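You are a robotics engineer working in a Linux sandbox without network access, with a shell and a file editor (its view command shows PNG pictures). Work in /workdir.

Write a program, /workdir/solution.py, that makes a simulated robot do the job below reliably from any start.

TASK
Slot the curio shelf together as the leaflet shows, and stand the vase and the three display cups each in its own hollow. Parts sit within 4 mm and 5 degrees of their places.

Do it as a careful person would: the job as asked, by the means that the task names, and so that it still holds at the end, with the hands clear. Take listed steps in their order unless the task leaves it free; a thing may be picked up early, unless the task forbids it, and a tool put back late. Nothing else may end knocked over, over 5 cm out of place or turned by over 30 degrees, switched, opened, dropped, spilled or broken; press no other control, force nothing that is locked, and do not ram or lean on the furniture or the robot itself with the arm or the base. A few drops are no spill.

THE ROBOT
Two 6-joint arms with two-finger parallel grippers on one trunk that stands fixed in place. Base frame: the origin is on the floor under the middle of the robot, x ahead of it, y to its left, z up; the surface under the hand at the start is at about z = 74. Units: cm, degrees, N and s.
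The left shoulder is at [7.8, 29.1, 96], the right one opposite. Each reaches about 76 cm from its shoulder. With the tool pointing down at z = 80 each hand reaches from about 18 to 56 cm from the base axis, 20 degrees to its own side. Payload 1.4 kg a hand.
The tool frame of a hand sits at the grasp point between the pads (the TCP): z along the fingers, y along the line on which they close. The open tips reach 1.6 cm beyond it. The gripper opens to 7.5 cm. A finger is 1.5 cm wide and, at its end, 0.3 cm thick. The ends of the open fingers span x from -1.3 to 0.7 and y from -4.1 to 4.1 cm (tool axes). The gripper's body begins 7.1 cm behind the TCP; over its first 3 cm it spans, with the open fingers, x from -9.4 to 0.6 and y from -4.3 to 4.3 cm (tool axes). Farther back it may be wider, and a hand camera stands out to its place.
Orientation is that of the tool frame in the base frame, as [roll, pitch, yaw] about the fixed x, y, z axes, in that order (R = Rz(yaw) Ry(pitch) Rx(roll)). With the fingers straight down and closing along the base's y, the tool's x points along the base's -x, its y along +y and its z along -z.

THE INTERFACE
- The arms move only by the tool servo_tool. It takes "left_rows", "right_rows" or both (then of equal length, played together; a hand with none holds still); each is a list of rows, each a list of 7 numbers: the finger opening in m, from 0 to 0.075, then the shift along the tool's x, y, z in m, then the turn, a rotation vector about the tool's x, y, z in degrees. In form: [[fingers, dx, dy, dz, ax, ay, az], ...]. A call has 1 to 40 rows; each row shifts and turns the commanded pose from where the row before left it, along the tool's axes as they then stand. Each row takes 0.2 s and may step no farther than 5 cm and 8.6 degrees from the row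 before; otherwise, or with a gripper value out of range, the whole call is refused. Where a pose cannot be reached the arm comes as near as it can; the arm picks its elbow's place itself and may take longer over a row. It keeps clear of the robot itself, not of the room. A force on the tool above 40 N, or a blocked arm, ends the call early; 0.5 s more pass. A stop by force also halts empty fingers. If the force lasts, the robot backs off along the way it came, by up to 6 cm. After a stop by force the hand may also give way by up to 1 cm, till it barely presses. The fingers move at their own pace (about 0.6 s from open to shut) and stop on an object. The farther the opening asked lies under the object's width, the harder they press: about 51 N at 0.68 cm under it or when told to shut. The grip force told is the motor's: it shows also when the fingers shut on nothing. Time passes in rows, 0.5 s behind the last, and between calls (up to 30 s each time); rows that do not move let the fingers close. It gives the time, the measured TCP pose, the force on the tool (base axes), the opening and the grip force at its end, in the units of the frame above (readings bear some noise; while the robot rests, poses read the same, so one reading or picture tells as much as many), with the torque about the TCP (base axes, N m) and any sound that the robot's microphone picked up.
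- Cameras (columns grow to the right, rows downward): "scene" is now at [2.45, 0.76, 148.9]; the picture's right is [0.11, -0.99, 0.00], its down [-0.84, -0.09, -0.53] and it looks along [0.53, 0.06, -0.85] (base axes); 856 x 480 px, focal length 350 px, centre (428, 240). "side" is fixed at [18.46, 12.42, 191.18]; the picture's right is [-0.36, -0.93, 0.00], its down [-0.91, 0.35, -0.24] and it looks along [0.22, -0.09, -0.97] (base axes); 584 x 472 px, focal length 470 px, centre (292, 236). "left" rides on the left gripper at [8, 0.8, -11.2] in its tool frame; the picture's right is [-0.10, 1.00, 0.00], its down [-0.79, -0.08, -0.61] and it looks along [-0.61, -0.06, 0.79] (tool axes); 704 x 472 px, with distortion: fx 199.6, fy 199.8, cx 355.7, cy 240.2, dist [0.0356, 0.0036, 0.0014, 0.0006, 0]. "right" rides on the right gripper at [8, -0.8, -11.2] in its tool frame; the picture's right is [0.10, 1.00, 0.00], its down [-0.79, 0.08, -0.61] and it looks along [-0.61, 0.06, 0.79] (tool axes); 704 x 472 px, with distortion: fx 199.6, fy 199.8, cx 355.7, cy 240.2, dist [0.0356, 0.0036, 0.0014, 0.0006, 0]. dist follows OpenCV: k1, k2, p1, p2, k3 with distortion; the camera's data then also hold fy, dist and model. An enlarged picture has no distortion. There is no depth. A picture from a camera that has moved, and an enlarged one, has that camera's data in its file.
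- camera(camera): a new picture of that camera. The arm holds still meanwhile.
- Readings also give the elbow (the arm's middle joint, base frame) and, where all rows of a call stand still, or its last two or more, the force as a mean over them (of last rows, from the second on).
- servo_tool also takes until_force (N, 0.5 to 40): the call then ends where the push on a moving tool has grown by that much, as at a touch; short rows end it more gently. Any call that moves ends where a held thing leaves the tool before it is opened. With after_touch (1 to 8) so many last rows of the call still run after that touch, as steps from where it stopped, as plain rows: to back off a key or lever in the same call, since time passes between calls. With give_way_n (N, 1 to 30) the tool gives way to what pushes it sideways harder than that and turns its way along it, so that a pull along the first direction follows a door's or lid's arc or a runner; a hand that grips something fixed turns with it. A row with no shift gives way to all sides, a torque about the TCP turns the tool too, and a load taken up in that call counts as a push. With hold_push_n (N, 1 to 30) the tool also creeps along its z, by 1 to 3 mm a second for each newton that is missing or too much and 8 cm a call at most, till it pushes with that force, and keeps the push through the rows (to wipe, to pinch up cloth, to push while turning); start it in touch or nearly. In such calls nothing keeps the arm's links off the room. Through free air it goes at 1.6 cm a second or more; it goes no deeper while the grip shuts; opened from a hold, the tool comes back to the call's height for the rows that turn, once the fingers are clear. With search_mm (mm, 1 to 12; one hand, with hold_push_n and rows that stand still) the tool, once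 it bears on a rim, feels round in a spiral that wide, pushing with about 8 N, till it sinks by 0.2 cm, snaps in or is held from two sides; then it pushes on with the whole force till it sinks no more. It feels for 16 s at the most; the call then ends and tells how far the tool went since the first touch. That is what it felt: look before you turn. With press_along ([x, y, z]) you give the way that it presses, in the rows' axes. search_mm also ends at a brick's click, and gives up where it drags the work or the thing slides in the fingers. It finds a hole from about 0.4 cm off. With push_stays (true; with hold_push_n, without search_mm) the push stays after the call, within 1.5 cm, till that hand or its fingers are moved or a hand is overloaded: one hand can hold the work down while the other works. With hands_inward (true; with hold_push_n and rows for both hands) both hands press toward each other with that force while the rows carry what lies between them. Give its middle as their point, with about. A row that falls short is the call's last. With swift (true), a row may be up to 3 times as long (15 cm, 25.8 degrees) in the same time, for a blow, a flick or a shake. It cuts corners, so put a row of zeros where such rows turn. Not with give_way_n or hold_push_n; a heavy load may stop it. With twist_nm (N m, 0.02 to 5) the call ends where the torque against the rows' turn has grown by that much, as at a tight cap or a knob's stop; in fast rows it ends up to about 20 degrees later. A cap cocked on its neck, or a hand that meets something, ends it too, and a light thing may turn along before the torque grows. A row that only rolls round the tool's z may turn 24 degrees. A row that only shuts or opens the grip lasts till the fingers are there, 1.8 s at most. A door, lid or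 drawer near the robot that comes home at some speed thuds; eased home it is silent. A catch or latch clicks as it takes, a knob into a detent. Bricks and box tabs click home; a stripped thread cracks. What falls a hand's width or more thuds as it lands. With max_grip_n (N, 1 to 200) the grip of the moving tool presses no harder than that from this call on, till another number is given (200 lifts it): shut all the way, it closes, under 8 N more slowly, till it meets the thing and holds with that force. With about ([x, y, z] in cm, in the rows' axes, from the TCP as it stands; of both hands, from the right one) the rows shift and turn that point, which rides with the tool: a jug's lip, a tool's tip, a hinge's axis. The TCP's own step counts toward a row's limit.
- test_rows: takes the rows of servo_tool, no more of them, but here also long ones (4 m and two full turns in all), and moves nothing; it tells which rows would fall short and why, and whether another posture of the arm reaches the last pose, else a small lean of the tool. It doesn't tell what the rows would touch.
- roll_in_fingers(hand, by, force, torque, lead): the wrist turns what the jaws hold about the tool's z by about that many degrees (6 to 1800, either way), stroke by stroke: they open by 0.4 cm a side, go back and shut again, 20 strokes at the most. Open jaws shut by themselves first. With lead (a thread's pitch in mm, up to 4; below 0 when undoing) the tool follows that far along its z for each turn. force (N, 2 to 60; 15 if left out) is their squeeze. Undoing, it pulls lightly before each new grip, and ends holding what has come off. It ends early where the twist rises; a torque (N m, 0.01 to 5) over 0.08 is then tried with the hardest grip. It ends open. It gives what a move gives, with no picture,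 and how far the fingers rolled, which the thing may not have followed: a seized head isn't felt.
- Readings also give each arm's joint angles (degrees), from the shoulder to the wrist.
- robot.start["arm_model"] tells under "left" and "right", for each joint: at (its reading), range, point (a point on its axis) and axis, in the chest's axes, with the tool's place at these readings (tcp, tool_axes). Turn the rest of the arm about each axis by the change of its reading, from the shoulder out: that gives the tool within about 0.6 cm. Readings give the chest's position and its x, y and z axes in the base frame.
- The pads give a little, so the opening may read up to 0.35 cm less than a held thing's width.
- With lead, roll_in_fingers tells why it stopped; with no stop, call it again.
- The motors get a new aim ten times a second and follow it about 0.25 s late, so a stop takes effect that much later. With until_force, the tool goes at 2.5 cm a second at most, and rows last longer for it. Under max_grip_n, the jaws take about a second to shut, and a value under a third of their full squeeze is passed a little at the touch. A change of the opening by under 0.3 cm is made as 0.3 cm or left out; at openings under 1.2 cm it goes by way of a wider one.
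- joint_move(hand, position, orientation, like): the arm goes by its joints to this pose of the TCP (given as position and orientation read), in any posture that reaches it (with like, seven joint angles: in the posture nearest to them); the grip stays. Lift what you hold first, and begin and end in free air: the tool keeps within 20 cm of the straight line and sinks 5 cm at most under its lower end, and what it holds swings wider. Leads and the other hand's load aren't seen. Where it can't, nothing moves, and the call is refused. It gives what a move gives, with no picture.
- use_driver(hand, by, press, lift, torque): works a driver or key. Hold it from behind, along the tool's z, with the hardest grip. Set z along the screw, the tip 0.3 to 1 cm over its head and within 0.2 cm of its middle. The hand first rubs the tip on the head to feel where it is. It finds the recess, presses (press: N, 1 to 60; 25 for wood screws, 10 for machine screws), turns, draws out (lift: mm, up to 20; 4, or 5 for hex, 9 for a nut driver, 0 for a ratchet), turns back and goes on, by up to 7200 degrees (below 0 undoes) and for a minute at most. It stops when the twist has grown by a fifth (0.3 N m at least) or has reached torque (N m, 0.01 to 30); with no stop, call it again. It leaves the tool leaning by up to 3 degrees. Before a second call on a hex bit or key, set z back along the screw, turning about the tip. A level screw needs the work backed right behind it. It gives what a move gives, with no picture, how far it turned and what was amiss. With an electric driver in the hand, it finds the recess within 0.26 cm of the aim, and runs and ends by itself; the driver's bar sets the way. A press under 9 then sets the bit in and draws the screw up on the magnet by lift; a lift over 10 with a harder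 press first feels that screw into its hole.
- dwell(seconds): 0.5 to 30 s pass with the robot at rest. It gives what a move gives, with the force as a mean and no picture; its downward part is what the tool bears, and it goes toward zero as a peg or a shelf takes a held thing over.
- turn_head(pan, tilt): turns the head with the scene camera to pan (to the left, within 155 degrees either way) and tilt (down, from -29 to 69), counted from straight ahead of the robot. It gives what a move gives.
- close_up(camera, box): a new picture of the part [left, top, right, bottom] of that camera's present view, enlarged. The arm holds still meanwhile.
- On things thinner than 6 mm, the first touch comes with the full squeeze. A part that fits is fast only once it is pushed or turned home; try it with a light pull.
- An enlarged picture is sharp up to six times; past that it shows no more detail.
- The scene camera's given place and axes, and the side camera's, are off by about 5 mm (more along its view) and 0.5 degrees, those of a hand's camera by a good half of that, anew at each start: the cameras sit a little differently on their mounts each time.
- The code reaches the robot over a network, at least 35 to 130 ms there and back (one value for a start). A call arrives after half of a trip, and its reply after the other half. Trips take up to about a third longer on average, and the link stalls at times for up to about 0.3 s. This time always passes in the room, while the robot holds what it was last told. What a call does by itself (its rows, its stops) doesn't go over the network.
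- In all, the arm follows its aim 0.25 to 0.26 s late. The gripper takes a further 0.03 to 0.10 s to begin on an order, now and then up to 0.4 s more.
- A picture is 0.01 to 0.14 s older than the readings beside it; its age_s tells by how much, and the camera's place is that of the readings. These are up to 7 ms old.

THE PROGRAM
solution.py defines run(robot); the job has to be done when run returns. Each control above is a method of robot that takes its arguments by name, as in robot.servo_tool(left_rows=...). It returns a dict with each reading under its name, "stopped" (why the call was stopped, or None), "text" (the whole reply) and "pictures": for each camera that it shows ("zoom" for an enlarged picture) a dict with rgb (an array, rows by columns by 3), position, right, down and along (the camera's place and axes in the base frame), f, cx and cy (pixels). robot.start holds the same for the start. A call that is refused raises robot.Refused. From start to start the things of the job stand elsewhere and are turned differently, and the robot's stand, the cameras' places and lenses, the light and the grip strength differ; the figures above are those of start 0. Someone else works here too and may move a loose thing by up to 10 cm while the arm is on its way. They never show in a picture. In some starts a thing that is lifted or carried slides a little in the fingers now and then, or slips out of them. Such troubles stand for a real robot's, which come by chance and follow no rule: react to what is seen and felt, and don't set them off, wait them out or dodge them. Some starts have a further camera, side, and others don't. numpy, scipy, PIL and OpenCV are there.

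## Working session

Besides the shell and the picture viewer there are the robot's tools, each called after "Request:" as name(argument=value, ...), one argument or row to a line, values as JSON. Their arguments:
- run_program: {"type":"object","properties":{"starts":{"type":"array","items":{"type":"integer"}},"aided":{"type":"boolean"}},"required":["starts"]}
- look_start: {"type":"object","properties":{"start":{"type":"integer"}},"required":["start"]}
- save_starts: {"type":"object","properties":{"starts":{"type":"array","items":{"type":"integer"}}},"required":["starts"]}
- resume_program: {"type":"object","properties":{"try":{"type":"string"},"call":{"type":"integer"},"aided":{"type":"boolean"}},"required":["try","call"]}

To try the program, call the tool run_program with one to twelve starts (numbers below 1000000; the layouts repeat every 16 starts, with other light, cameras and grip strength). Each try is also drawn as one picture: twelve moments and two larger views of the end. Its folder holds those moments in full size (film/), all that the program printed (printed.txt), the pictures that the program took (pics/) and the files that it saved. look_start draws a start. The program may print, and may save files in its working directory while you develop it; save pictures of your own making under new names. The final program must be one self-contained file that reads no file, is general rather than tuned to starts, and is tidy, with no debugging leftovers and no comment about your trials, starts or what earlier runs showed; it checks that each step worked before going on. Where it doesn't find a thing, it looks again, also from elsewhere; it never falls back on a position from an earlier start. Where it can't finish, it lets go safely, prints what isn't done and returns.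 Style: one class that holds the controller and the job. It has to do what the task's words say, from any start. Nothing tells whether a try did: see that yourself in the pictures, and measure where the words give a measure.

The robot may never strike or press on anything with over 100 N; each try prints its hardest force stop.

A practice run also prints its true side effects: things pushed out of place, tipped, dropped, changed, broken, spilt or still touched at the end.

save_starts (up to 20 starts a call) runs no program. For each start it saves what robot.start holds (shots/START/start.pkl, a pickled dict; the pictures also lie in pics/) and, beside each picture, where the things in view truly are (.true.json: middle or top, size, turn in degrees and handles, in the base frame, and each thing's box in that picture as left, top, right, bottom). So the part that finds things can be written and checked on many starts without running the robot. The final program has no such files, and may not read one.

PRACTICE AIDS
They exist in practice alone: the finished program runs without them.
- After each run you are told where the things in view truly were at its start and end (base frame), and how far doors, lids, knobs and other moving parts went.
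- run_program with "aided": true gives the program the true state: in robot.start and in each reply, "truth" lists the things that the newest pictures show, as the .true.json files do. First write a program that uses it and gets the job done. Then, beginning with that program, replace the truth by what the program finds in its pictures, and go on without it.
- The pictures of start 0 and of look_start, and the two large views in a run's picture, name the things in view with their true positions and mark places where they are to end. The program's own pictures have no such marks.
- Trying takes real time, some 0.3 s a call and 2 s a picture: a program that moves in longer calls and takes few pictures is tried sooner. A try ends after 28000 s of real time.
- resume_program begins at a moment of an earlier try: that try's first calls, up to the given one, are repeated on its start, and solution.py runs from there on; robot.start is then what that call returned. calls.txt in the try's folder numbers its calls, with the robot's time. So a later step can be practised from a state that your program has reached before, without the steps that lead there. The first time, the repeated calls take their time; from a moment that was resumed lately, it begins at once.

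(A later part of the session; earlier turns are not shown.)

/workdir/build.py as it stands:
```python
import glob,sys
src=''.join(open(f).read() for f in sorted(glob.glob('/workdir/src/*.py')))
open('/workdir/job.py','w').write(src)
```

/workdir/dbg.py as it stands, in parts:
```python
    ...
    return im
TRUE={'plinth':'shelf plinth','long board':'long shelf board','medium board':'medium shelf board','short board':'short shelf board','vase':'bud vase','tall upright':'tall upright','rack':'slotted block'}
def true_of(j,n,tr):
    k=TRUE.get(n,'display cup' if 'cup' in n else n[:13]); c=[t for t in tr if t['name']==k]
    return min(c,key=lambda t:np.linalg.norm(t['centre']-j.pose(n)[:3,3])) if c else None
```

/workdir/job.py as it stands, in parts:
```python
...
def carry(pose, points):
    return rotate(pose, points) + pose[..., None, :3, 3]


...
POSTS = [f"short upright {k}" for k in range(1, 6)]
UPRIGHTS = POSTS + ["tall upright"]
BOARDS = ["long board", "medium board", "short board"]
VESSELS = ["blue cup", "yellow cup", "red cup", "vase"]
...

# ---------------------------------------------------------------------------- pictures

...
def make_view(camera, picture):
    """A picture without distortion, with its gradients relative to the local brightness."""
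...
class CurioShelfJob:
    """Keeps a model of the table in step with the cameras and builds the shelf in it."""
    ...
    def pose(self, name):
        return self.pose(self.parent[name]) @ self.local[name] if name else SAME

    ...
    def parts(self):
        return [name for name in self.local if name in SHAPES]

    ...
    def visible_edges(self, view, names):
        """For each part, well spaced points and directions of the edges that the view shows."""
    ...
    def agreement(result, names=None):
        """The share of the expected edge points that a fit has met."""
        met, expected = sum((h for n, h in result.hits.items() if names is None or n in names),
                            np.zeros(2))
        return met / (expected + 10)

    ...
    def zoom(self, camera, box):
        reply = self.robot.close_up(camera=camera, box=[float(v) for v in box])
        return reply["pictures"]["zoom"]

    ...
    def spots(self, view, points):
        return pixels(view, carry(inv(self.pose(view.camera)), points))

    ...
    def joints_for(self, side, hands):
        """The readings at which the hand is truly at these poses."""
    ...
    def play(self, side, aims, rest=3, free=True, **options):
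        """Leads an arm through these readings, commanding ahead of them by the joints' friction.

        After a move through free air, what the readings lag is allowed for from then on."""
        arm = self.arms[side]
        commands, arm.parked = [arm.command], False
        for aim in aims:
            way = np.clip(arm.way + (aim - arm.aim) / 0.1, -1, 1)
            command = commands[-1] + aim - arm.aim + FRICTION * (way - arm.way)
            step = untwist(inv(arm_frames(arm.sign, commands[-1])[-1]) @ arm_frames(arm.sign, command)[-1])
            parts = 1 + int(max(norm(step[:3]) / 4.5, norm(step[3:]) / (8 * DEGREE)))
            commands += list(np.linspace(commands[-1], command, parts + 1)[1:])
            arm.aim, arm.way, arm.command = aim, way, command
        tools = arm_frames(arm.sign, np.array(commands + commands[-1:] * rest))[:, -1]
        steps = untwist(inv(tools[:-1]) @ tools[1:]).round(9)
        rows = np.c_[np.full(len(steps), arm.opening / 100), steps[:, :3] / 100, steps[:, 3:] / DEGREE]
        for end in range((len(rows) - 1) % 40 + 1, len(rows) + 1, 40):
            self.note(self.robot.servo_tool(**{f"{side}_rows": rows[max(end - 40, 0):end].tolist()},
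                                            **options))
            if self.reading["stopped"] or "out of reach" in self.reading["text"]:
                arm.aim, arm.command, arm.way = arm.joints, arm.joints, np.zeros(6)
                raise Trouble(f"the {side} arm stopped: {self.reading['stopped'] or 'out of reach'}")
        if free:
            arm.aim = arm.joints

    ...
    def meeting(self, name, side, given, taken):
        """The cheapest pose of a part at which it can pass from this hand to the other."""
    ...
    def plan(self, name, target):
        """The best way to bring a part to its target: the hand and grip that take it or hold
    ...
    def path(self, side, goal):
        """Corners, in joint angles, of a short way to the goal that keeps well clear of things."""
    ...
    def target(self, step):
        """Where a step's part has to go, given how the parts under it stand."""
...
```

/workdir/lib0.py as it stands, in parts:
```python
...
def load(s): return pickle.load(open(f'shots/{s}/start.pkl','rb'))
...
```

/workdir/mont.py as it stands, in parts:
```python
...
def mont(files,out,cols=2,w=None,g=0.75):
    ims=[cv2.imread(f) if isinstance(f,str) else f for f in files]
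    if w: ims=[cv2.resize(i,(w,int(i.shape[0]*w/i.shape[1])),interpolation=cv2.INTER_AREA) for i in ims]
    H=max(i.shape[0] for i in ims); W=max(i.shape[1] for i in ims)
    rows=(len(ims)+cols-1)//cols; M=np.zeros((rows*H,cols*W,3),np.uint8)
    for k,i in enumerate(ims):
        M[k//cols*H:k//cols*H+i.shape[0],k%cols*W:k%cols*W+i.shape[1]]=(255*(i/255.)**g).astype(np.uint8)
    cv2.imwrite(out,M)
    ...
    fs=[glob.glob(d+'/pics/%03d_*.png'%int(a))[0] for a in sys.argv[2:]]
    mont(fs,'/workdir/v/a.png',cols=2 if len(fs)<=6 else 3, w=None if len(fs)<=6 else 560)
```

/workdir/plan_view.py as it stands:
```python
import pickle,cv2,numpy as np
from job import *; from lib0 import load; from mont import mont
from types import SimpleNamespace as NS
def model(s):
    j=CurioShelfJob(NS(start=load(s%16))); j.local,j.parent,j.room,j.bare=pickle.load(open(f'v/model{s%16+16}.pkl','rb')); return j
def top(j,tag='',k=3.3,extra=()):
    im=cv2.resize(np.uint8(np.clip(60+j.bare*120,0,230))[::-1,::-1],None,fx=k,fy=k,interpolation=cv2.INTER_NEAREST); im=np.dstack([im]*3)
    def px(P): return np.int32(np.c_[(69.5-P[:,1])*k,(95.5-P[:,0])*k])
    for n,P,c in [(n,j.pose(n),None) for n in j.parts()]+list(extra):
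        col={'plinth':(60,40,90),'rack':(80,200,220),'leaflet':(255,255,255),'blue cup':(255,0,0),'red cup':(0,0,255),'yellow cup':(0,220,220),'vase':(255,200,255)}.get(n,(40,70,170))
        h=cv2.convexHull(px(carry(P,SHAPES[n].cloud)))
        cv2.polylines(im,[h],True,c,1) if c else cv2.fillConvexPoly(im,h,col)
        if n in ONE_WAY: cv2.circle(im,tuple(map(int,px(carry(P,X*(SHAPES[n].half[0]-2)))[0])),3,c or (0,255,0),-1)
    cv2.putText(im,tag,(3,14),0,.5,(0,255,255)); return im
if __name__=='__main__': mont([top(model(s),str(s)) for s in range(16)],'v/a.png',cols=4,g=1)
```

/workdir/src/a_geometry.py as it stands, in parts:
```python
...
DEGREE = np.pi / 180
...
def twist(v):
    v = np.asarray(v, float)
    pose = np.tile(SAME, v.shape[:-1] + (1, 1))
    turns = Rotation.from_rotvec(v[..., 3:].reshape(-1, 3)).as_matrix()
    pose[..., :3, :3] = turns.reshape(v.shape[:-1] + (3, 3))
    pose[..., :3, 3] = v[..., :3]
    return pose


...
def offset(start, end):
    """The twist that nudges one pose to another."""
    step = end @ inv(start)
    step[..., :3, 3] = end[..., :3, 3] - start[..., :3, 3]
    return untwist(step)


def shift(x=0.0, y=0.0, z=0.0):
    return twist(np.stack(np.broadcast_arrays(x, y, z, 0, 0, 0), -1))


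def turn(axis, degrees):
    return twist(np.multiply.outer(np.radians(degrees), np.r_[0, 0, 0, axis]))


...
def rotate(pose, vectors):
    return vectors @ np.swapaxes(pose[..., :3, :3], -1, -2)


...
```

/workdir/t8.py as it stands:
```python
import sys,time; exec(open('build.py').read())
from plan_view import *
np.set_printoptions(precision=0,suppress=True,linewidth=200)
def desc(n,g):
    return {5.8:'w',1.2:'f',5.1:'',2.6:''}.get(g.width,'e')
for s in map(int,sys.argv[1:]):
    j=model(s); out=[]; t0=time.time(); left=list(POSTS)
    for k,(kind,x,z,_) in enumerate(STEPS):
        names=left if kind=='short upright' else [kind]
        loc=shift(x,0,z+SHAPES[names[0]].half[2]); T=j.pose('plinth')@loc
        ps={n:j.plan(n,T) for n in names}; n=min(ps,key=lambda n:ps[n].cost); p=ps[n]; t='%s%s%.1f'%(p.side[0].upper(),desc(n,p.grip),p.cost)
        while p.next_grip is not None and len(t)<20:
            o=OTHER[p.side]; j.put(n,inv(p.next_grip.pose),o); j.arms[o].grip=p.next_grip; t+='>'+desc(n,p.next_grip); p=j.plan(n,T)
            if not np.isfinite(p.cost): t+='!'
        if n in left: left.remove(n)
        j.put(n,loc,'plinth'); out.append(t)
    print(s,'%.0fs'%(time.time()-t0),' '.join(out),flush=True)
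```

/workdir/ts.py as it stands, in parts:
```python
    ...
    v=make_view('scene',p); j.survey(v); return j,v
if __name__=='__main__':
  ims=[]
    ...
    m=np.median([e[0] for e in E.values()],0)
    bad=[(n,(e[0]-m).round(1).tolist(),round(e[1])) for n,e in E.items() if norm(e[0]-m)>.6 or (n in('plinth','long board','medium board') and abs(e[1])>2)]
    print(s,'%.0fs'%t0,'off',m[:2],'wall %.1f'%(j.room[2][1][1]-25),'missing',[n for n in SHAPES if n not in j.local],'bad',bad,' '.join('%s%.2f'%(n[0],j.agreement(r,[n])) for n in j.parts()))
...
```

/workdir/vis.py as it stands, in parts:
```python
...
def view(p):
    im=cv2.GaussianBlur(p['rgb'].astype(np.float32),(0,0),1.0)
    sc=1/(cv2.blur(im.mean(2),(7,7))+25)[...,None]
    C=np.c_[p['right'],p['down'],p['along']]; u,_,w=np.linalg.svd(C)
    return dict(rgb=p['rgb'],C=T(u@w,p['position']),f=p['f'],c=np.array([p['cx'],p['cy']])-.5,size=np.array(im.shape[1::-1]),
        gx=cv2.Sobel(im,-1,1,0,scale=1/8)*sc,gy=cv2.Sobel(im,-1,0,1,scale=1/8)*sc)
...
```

```bash
cd /workdir; sed -i 's/    v = np.asarray(v, float)/    v = np.array(v, float)/' src/a_geometry.py; python build.py
cat > devjob.py <<'E'
"""dev harness: logs, truth comparison, state snapshots (replay with rp.py)"""
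import pickle,time,traceback,copy
from job import *
import job
np.set_printoptions(precision=2,suppress=True,linewidth=200)
TRUE={'plinth':'shelf plinth','long board':'long shelf board','medium board':'medium shelf board','short board':'short shelf board','vase':'bud vase','tall upright':'tall upright'}
class Proxy:
    def __init__(s,r): s._r=r; s.start=r.start; s.Refused=r.Refused; s.n=0; s.truth=[]; s.pics=[]; s.real=0
    def __getattr__(s,k):
        def f(**a):
            s.n+=1; t=time.time(); r=getattr(s._r,k)(**a); s.real+=time.time()-t
            if r.get('truth'): s.truth=r['truth']
            if k=='close_up': s.pics.append(s.n)
            if r.get('stopped') or 'out of reach' in r['text'] or 'sound' in r['text'] or 'heard' in r['text']: print('   !! call',s.n,repr(r['text'][:260]))
            return r
        return f
class Dev(CurioShelfJob):
    def state(s): return copy.deepcopy({k:({a:b for a,b in v.items() if a not in('pictures','truth')} if k=='reading' else v) for k,v in vars(s).items() if k not in('robot','lenses','log','t0')})
    def say(s,*a): print('[%d %.0fs]'%(s.robot.n,s.reading['time']),*a,flush=True)
    def true(s,n):
        k=TRUE.get(n,'display cup' if 'cup' in n else n[:13]); c=[t for t in s.robot.truth if t['name']==k]
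        if not c: return None
        t=min(c,key=lambda t:norm(t['centre']-s.pose(n)[:3,3])); return shift(*t['centre'])@turn(Z,t.get('yaw',0))
    def observe(s,views,side,name,*a,**k):
        s.log.append(dict(n=s.robot.n,state=s.state(),pics=list(zip(s.robot.pics[-len(views):],[v.camera for v in views])),args=(side,name,*a),kw=k,truth=s.robot.truth))
        h=s.pose(side); l=s.local[name]; t=time.time(); r=super().observe(views,side,name,*a,**k); d=offset(h,s.pose(side)); e=offset(l,s.local[name]); s.log[-1]['after']=dict(s.local)
        out='  look %s %s ag %.2f/%.2f hand %s %.1f° part %s %.1f°'%(side[0],name,s.agreement(r,[name]),s.agreement(r),d[:3],norm(d[3:])/DEGREE,e[:3],norm(e[3:])/DEGREE)
        T,P=s.true(name),s.true('plinth')
        if T is not None and len(views)>1:
            if P is not None: s.P=P[:3,3]
            if hasattr(s,'P'): out+=' err %s'%rotate(inv(s.pose('plinth')),(s.pose(name)[:3,3]-s.pose('plinth')[:3,3])-(T[:3,3]-s.P))
        s.say(out); return r
    def miss(s,name,step):
        m=super().miss(name,step); print('        miss %.2f above %s lean %.1f  at %s'%(*m,(inv(s.target(step))@s.pose(name))[:3,3])); return m
    def take(s,side,name,grip):
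        s.say('TAKE',side,name,'w',grip.width,'at',grip.pose[:3,3],'q',s.joints_for(side,s.pose(name)@grip.pose).round()); super().take(side,name,grip); s.say('  width',s.reading[side+'_width'],s.reading[side+'_gripper_force'])
    def hand_over(s,name,plan): s.say('HANDOVER',name,plan.meeting[:3,3],'cost %.1f'%plan.cost); super().hand_over(name,plan)
    def place(s,side,name,step): s.say('PLACE',side,name,step); super().place(side,name,step); s.say('  placed; real %.0fs robot %.0fs'%(time.time()-s.t0,s.robot.real))
    def do_step(s,step,*a):
        s.log.append(dict(n=s.robot.n,state=s.state(),step=step)); return super().do_step(step,*a)
def run(robot):
    j=Dev(Proxy(robot)); j.log=[]; j.t0=time.time()
    try: j.run()
    except Exception: traceback.print_exc(limit=-4,file=__import__('sys').stdout)
    j.say('END real %.0fs'%(time.time()-j.t0)); pickle.dump(j.log,open('log.pkl','wb'))
E
cat > dev_solution.py <<'E'
import sys,contextlib; sys.path.insert(0,'/workdir')
import devjob
def run(robot):
    with open('log.txt','w') as f, contextlib.redirect_stdout(f): devjob.run(robot)
    print(''.join(open('log.txt').readlines()[-4:]))
E
cp dev_solution.py solution.py
export OMP_NUM_THREADS=1 OPENBLAS_NUM_THREADS=1
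(python ts.py 16 17 18 19 20 21 22 23 | cut -c1-70; python t8.py 0 1 2 3 4 5 6 7) > /tmp/o1 2>&1 & (sleep 2; python ts.py 24 25 26 27 28 29 30 31 | cut -c1-70; python t8.py 8 9 10 11 12 13 14 15) > /tmp/o2 2>&1; wait; cat /tmp/o1 /tmp/o2 | tail -40
```

```text
16 7s off [-0.73  0.13] wall 59.5 missing [] bad [] l0.72 p0.94 l0.95 
17 7s off [0.05 0.87] wall 50.2 missing [] bad [('blue cup', [-0.6, -0
18 7s off [ 0.95 -0.06] wall 54.2 missing [] bad [] l0.93 p0.95 l0.94 
19 7s off [ 0.06 -0.14] wall 49.0 missing [] bad [] l0.97 p0.94 l0.95 
20 7s off [-0.31 -0.22] wall 59.2 missing [] bad [] l0.92 p0.95 l0.95 
21 7s off [0.48 0.05] wall 49.5 missing [] bad [] l0.92 p0.93 l0.95 m0
22 7s off [0.12 1.11] wall 55.5 missing [] bad [] l0.93 p0.93 l0.95 m0
23 7s off [ 0.12 -0.01] wall 44.5 missing [] bad [] l0.94 p0.93 l0.92 
0 11s Lf0.8 Lf1.4 Rf0.8 Lw5.5>f L0.2 L0.5 Lf2.0 Lw4.2>f L1.3 Rf5.4>f Rf2.1 Lw5.3>f L0.6
1 13s Lf1.9 Rf1.2 Rf0.4 Lw4.5>f L0.3 L0.6 Rf5.3>f Lw5.5>f L0.7 Rf5.4>f Rf1.0 Lw5.2>f L1.2
2 6s Lf1.0 Rf0.9 Rf0.6 Lw1.4 L0.2 L0.6 Lw1.9 Lw5.6>f L0.9 Rf1.8 Rf1.3 Lw5.2>f L1.3
3 6s Lf1.1 Rf0.4 Rf0.2 Lw1.2 L0.2 L1.0 Rf1.3 Rw5.3>f L0.6 Rf1.1 Rf0.6 Lw5.8>f L1.2
4 11s Lf0.8 Lf1.3 Rf5.3>f Lw5.8>f L0.5 L5.6 Lf1.7 Lw5.3>f L0.5 Rf5.5>f Rf6.1>f Lw6.4>f L0.7
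5 4s Lf0.8 Rf0.7 Rf0.6 Lw5.8>f L0.4 L0.7 Rf1.3 Lw5.1>f L0.7 Rf1.3 Rf1.2 Lw5.3>f L1.4
6 5s Lf1.7 Rf1.1 Rf0.6 Lw1.6 L0.2 L1.1 Lw2.2 Lw5.5>f L0.6 Rf2.5 Rf1.4 Lw5.2>f L1.0
7 4s Rf1.0 Rf0.4 Rf0.4 Lw1.2 L0.3 L1.0 Rf0.9 Rw4.2>f L1.5 Rf1.1 Rf0.7 Lw5.6>f L3.2
24 7s off [ 0.32 -0.56] wall 58.8 missing [] bad [] l0.91 p0.90 l0.95 
25 7s off [-0.38 -0.1 ] wall 44.2 missing [] bad [] l0.71 p0.93 l0.92 
26 7s off [0.57 0.18] wall 49.5 missing [] bad [] l0.94 p0.94 l0.95 m0
27 6s off [ 0.02 -0.08] wall 59.2 missing [] bad [] l0.91 p0.94 l0.92 
28 7s off [ 0.58 -0.14] wall 49.0 missing [] bad [] l0.97 p0.96 l0.95 
29 7s off [-0.64 -0.05] wall 59.2 missing [] bad [] l0.96 p0.96 l0.95 
30 7s off [-0.48 -0.11] wall 59.0 missing [] bad [] l0.96 p0.97 l0.90 
31 7s off [-0.37  0.01] wall 54.2 missing [] bad [] l0.91 p0.96 l0.94 
8 17s Lf1.3 Lf1.4 Rf0.7 Lw6.8>f L0.3 L0.3 Rf5.3>f Lw4.4>f L0.4 Rf5.3>f Rf2.1 Lw5.4>f L1.2
9 10s Rf5.3>f Rf1.4 Rf0.7 Lw4.3>f L0.5 L1.1 Rf5.5>f Lw4.6>f L2.8 Rf3.1 Rf3.7 Lw5.2>f L4.6
10 5s Lw1.9 Rf0.7 Rf0.5 Lw1.0 L0.2 L0.7 Rf1.4 Rw4.6>f L1.1 Rf1.5 Rf0.9 Lw5.3>f L1.1
11 7s Lf1.1 Rf1.6 Rf0.7 Lw1.6 L0.1 L0.5 Rf5.6>f Lwinf L0.3 Rf6.8>f Rf1.3 Lw5.3>f L0.6
12 4s Rf0.2 Rf0.7 Rf2.7 Rw10.2>f>f L0.4 L0.1 Rf0.5 Lw2.9 L0.3 Rf1.1 Lw2.5 Rw6.8>f L0.7
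13 11s Lf0.7 Lf1.3 Rf0.8 Lw4.9>f L0.3 L0.6 Lf2.0 Lw4.4>f L0.7 Rf5.5>f Rf1.7 Lw5.1>f L1.2
14 3s Rf0.3 Rf0.7 Rf3.4 Lw6.4>f L1.1 L0.1 Rf0.7 Lw0.8 L0.2 Rf1.2 Lf2.8 Lw2.2 L0.5
15 4s Lf0.8 Rf0.6 Rf0.4 Lw2.0 L0.1 L0.4 Rf1.4 Lw1.4 L0.4 Rf1.2 Rf0.8 Lw5.7>f L0.9
```

Request:
run_program(
  starts=[2],
  aided=true,
)

```text
start 2: the program ran to its end; ended at 66 s after 33 calls; force stops 0; side effects: none; picture: runs/013_start2/film.png
truly, at the start (base frame, cm): shelf plinth middle [56.1, 6.8, 75.3], turned -81.0 degrees; short upright middle [41.9, -15.8, 79.0], turned -91.0 degrees; short upright middle [41.8, -21.8, 79.0], turned -91.0 degrees; short upright middle [41.6, -27.8, 79.0], turned -91.0 degrees; short upright middle [51.5, -16.0, 79.0], turned -91.0 degrees; short upright middle [51.4, -22.0, 79.0], turned -91.0 degrees; tall upright middle [51.2, -28.0, 82.6], turned -91.0 degrees; medium shelf board middle [29.2, 16.7, 74.6], turned -89.0 degrees; display cup middle [36.3, 38.1, 75.5], turned -69.0 degrees; long shelf board middle [41.6, 12.4, 74.6], turned -85.0 degrees; display cup middle [69.0, 32.7, 75.5], turned 167.0 degrees; short shelf board middle [31.2, -10.5, 74.6], turned -102.0 degrees; display cup middle [65.3, 43.3, 75.5], turned -31.0 degrees; bud vase middle [46.7, 33.2, 78.8], turned 48.0 degrees; drip pan middle [46.5, -41.5, 75.1], turned 0.0 degrees; notched bearer middle [46.5, -52.2, 75.0], turned 0.0 degrees
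truly, at the end (base frame, cm): shelf plinth middle [56.1, 6.8, 75.3], turned -81.0 degrees; short upright middle [54.1, 20.2, 79.6], turned -81.0 degrees; short upright middle [41.8, -21.9, 79.0], turned -91.0 degrees; short upright middle [41.7, -27.9, 79.0], turned -91.0 degrees; short upright middle [51.5, -16.0, 79.0], turned -91.0 degrees; short upright middle [51.4, -22.0, 79.0], turned -91.0 degrees; tall upright middle [51.3, -28.0, 82.6], turned -91.0 degrees; medium shelf board middle [29.2, 16.7, 74.6], turned -89.0 degrees; display cup middle [36.3, 38.1, 75.5], turned -69.0 degrees; long shelf board middle [41.6, 12.4, 74.6], turned -85.0 degrees; display cup middle [69.0, 32.7, 75.5], turned 167.0 degrees; short shelf board middle [31.2, -10.5, 74.6], turned -102.0 degrees; display cup middle [65.3, 43.3, 75.5], turned -31.0 degrees; bud vase middle [46.7, 33.2, 78.8], turned 48.0 degrees; leaflet middle [78.8, 3.7, 87.3], turned -83.0 degrees; slotted block middle [46.6, -22.0, 75.0], turned -91.0 degrees
  File "/workdir/job.py", line 1353, in place
    raise Trouble(f"the {name} doesn't sit right")
job.Trouble: the short upright 5 doesn't sit right
[33 66s] END real 72s
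```

```bash
cd /workdir; cat runs/013_start2/log.txt | cut -c1-190; ls runs/013_start2/pics | grep png | tr '\n' ' '; cat > rp.py <<'E'
"""replay: python rp.py RUN [call numbers] -> overlays in v/a.png (before=red, after=green)"""
import sys,glob,pickle,cv2,numpy as np
exec(open('/workdir/build.py').read())
from job import *; from lib0 import load,pic; from mont import mont; from types import SimpleNamespace as NS
np.set_printoptions(precision=2,suppress=True,linewidth=200)
def rundir(r): return glob.glob('/workdir/runs/%s*'%r)[0]
def log(r): return pickle.load(open(rundir(r)+'/log.pkl','rb'))
def restore(r,e):
    import copy
    j=CurioShelfJob(NS(start=load(0))); vars(j).update(copy.deepcopy(e['state']))
    return j,[make_view(c,pic(rundir(r)+'/pics/%03d_zoom'%n)) for n,c in e.get('pics',[])]
def overlay(j,view,z=1,g=.7,im=None,col=(0,255,0)):
    if im is None:
        im=np.ascontiguousarray((255*(view.rgb/255.)**g).astype(np.uint8)[:,:,::-1])
        if z!=1: im=cv2.resize(im,None,fx=z,fy=z,interpolation=cv2.INTER_CUBIC)
    for n,(P,D) in j.visible_edges(view,j.parts()).items():
        for u in j.spots(view,carry(j.pose(n),P)):
            u=(u+.5)*z-.5; cv2.circle(im,(int(u[0]*16),int(u[1]*16)),12,col,-1,cv2.LINE_AA,4)
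    return im
if __name__=='__main__':
    r=sys.argv[1]; ims=[]
    for e in log(r):
        if 'pics' in e and str(e['n']) in sys.argv[2:]:
            j,views=restore(r,e); j.local=e['after']
            for v in views:
                im=overlay(j,v); im=im if v.camera=='scene' else np.ascontiguousarray(im[::-1,::-1]); cv2.putText(im,str(e['n']),(5,20),0,.7,(0,255,255),2); ims.append(im)
    mont(ims,'/workdir/v/a.png',cols=2,g=1)
E
```

```text
[8 10s] TAKE left short upright 5 w 1.2 at [0.   0.52 2.1 ] q [ 61.  59.  63.  27. 131.  48.]
[10 27s]   look l short upright 5 ag 0.84/0.87 hand [-0.73 -0.69 -0.29] 2.3° part [ 0.01 -0.01 -0.  ] 0.1°
[12 31s]   look l short upright 5 ag 0.83/0.85 hand [-0.04  0.06  0.03] 0.3° part [-0.08 -0.12  0.  ] 1.1°
[14 35s]   look l short upright 5 ag 0.74/0.86 hand [0.08 0.06 0.  ] 0.1° part [-0.01 -0.01  0.  ] 0.1°
[15 37s]   width 1.16 50.8
[17 40s]   look l short upright 5 ag 0.74/0.81 hand [-0.08 -0.08 -0.11] 0.1° part [ 0.01 -0.13 -0.06] 0.5°
[17 40s] PLACE left short upright 5 0
[20 48s]   look l short upright 5 ag 0.80/0.87 hand [-0.28  0.07  0.46] 1.3° part [ 0.01  0.01 -0.01] 0.7° err [0.01 0.07 0.03]
        miss 0.80 above [4.73 4.73] lean 0.6  at [-0.07 -0.81  4.73]
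[23 53s]   look l short upright 5 ag 0.79/0.89 hand [ 0.03  0.1  -0.08] 0.4° part [ 0.  0. -0.] 0.3° err [-0.01  0.12  0.03]
        miss 0.14 above [2.01 2.04] lean 0.6  at [-0.09 -0.05  2.03]
[26 58s]   look l short upright 5 ag 0.77/0.86 hand [ 0.03 -0.07  0.06] 0.1° part [ 0.01 -0.    0.  ] 0.5° err [ 0.05  0.08 -0.02]
        miss 0.10 above [1.98 1.99] lean 0.3  at [ 0.08 -0.01  1.98]
[29 61s]   look l short upright 5 ag 0.75/0.83 hand [ 0.18  0.09 -0.07] 0.2° part [-0.02  0.    0.02] 0.2° err [-0.03  0.27 -0.05]
        miss 0.32 above [-0.06 -0.05] lean 0.1  at [-0.08  0.3  -0.05]
[33 66s]   look l short upright 5 ag 0.78/0.91 hand [-0.01  0.28 -0.11] 0.4° part [ 0.   -0.03 -0.03] 1.3° err [-0.03  0.23 -0.09]
        miss 0.38 above [-0.05 -0.12] lean 1.3  at [-0.07  0.28 -0.09]
Traceback (most recent call last):
  File "/workdir/devjob.py", line 40, in do_step
    s.log.append(dict(n=s.robot.n,state=s.state(),step=step)); return super().do_step(step,*a)
                                                                      ~~~~~~~~~~~~~~~^^^^^^^^^
  File "/workdir/job.py", line 1368, in do_step
    self.place(plan.side, name, step)
    ~~~~~~~~~~^^^^^^^^^^^^^^^^^^^^^^^
  File "/workdir/devjob.py", line 38, in place
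    def place(s,side,name,step): s.say('PLACE',side,name,step); super().place(side,name,step); s.say('  placed; real %.0fs robot %.0fs'%(time.time()-s.t0,s.robot.real))
                                                                ~~~~~~~~~~~~~^^^^^^^^^^^^^^^^
  File "/workdir/job.py", line 1353, in place
    raise Trouble(f"the {name} doesn't sit right")
job.Trouble: the short upright 5 doesn't sit right
[33 66s] END real 72s
000_left.png 000_right.png 000_scene.png 000_side.png 005_scene.png 006_zoom.png 007_zoom.png 008_zoom.png 009_zoom.png 012_zoom.png 014_zoom.png 017_zoom.png 020_zoom.png 024_zoom.png 025_zoom.png 027_zoom.png 028_zoom.png 031_zoom.png 032_zoom.png 034_zoom.png 035_zoom.png 039_zoom.png 040_zoom.png 
```

```bash
cd /workdir && ls && wc -l src/*.py && ls runs
```

```text
__pycache__
build.py
dbg.py
dev.py
dev_solution.py
devjob.py
job.py
kin.py
lib0.py
mont.py
pics
plan_view.py
reach.py
rp.py
runs
shots
solution.py
src
start0
sweep.npy
t1.py
t10.py
t2.py
t3.py
t4.py
t5.py
t6.py
t7.py
t8.py
t9.py
tc.py
tk.py
tl.py
tl2.py
ts.py
v
vis.py
  170 src/a_geometry.py
  334 src/b_shapes.py
  134 src/c_vision.py
  339 src/e_world.py
  119 src/f_arms.py
  119 src/g_plan.py
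  164 src/h_job.py
 1379 total
002_start13
003_start13
004_start0
004_start13
005_start13
006_start13
007_start0
008_start0
009_start0
010_start16
010_start17
010_start18
010_start19
010_start20
010_start21
010_start22
010_start23
011_start24
011_start25
011_start26
011_start27
011_start28
011_start29
011_start30
011_start31
012_start0
013_start2
```

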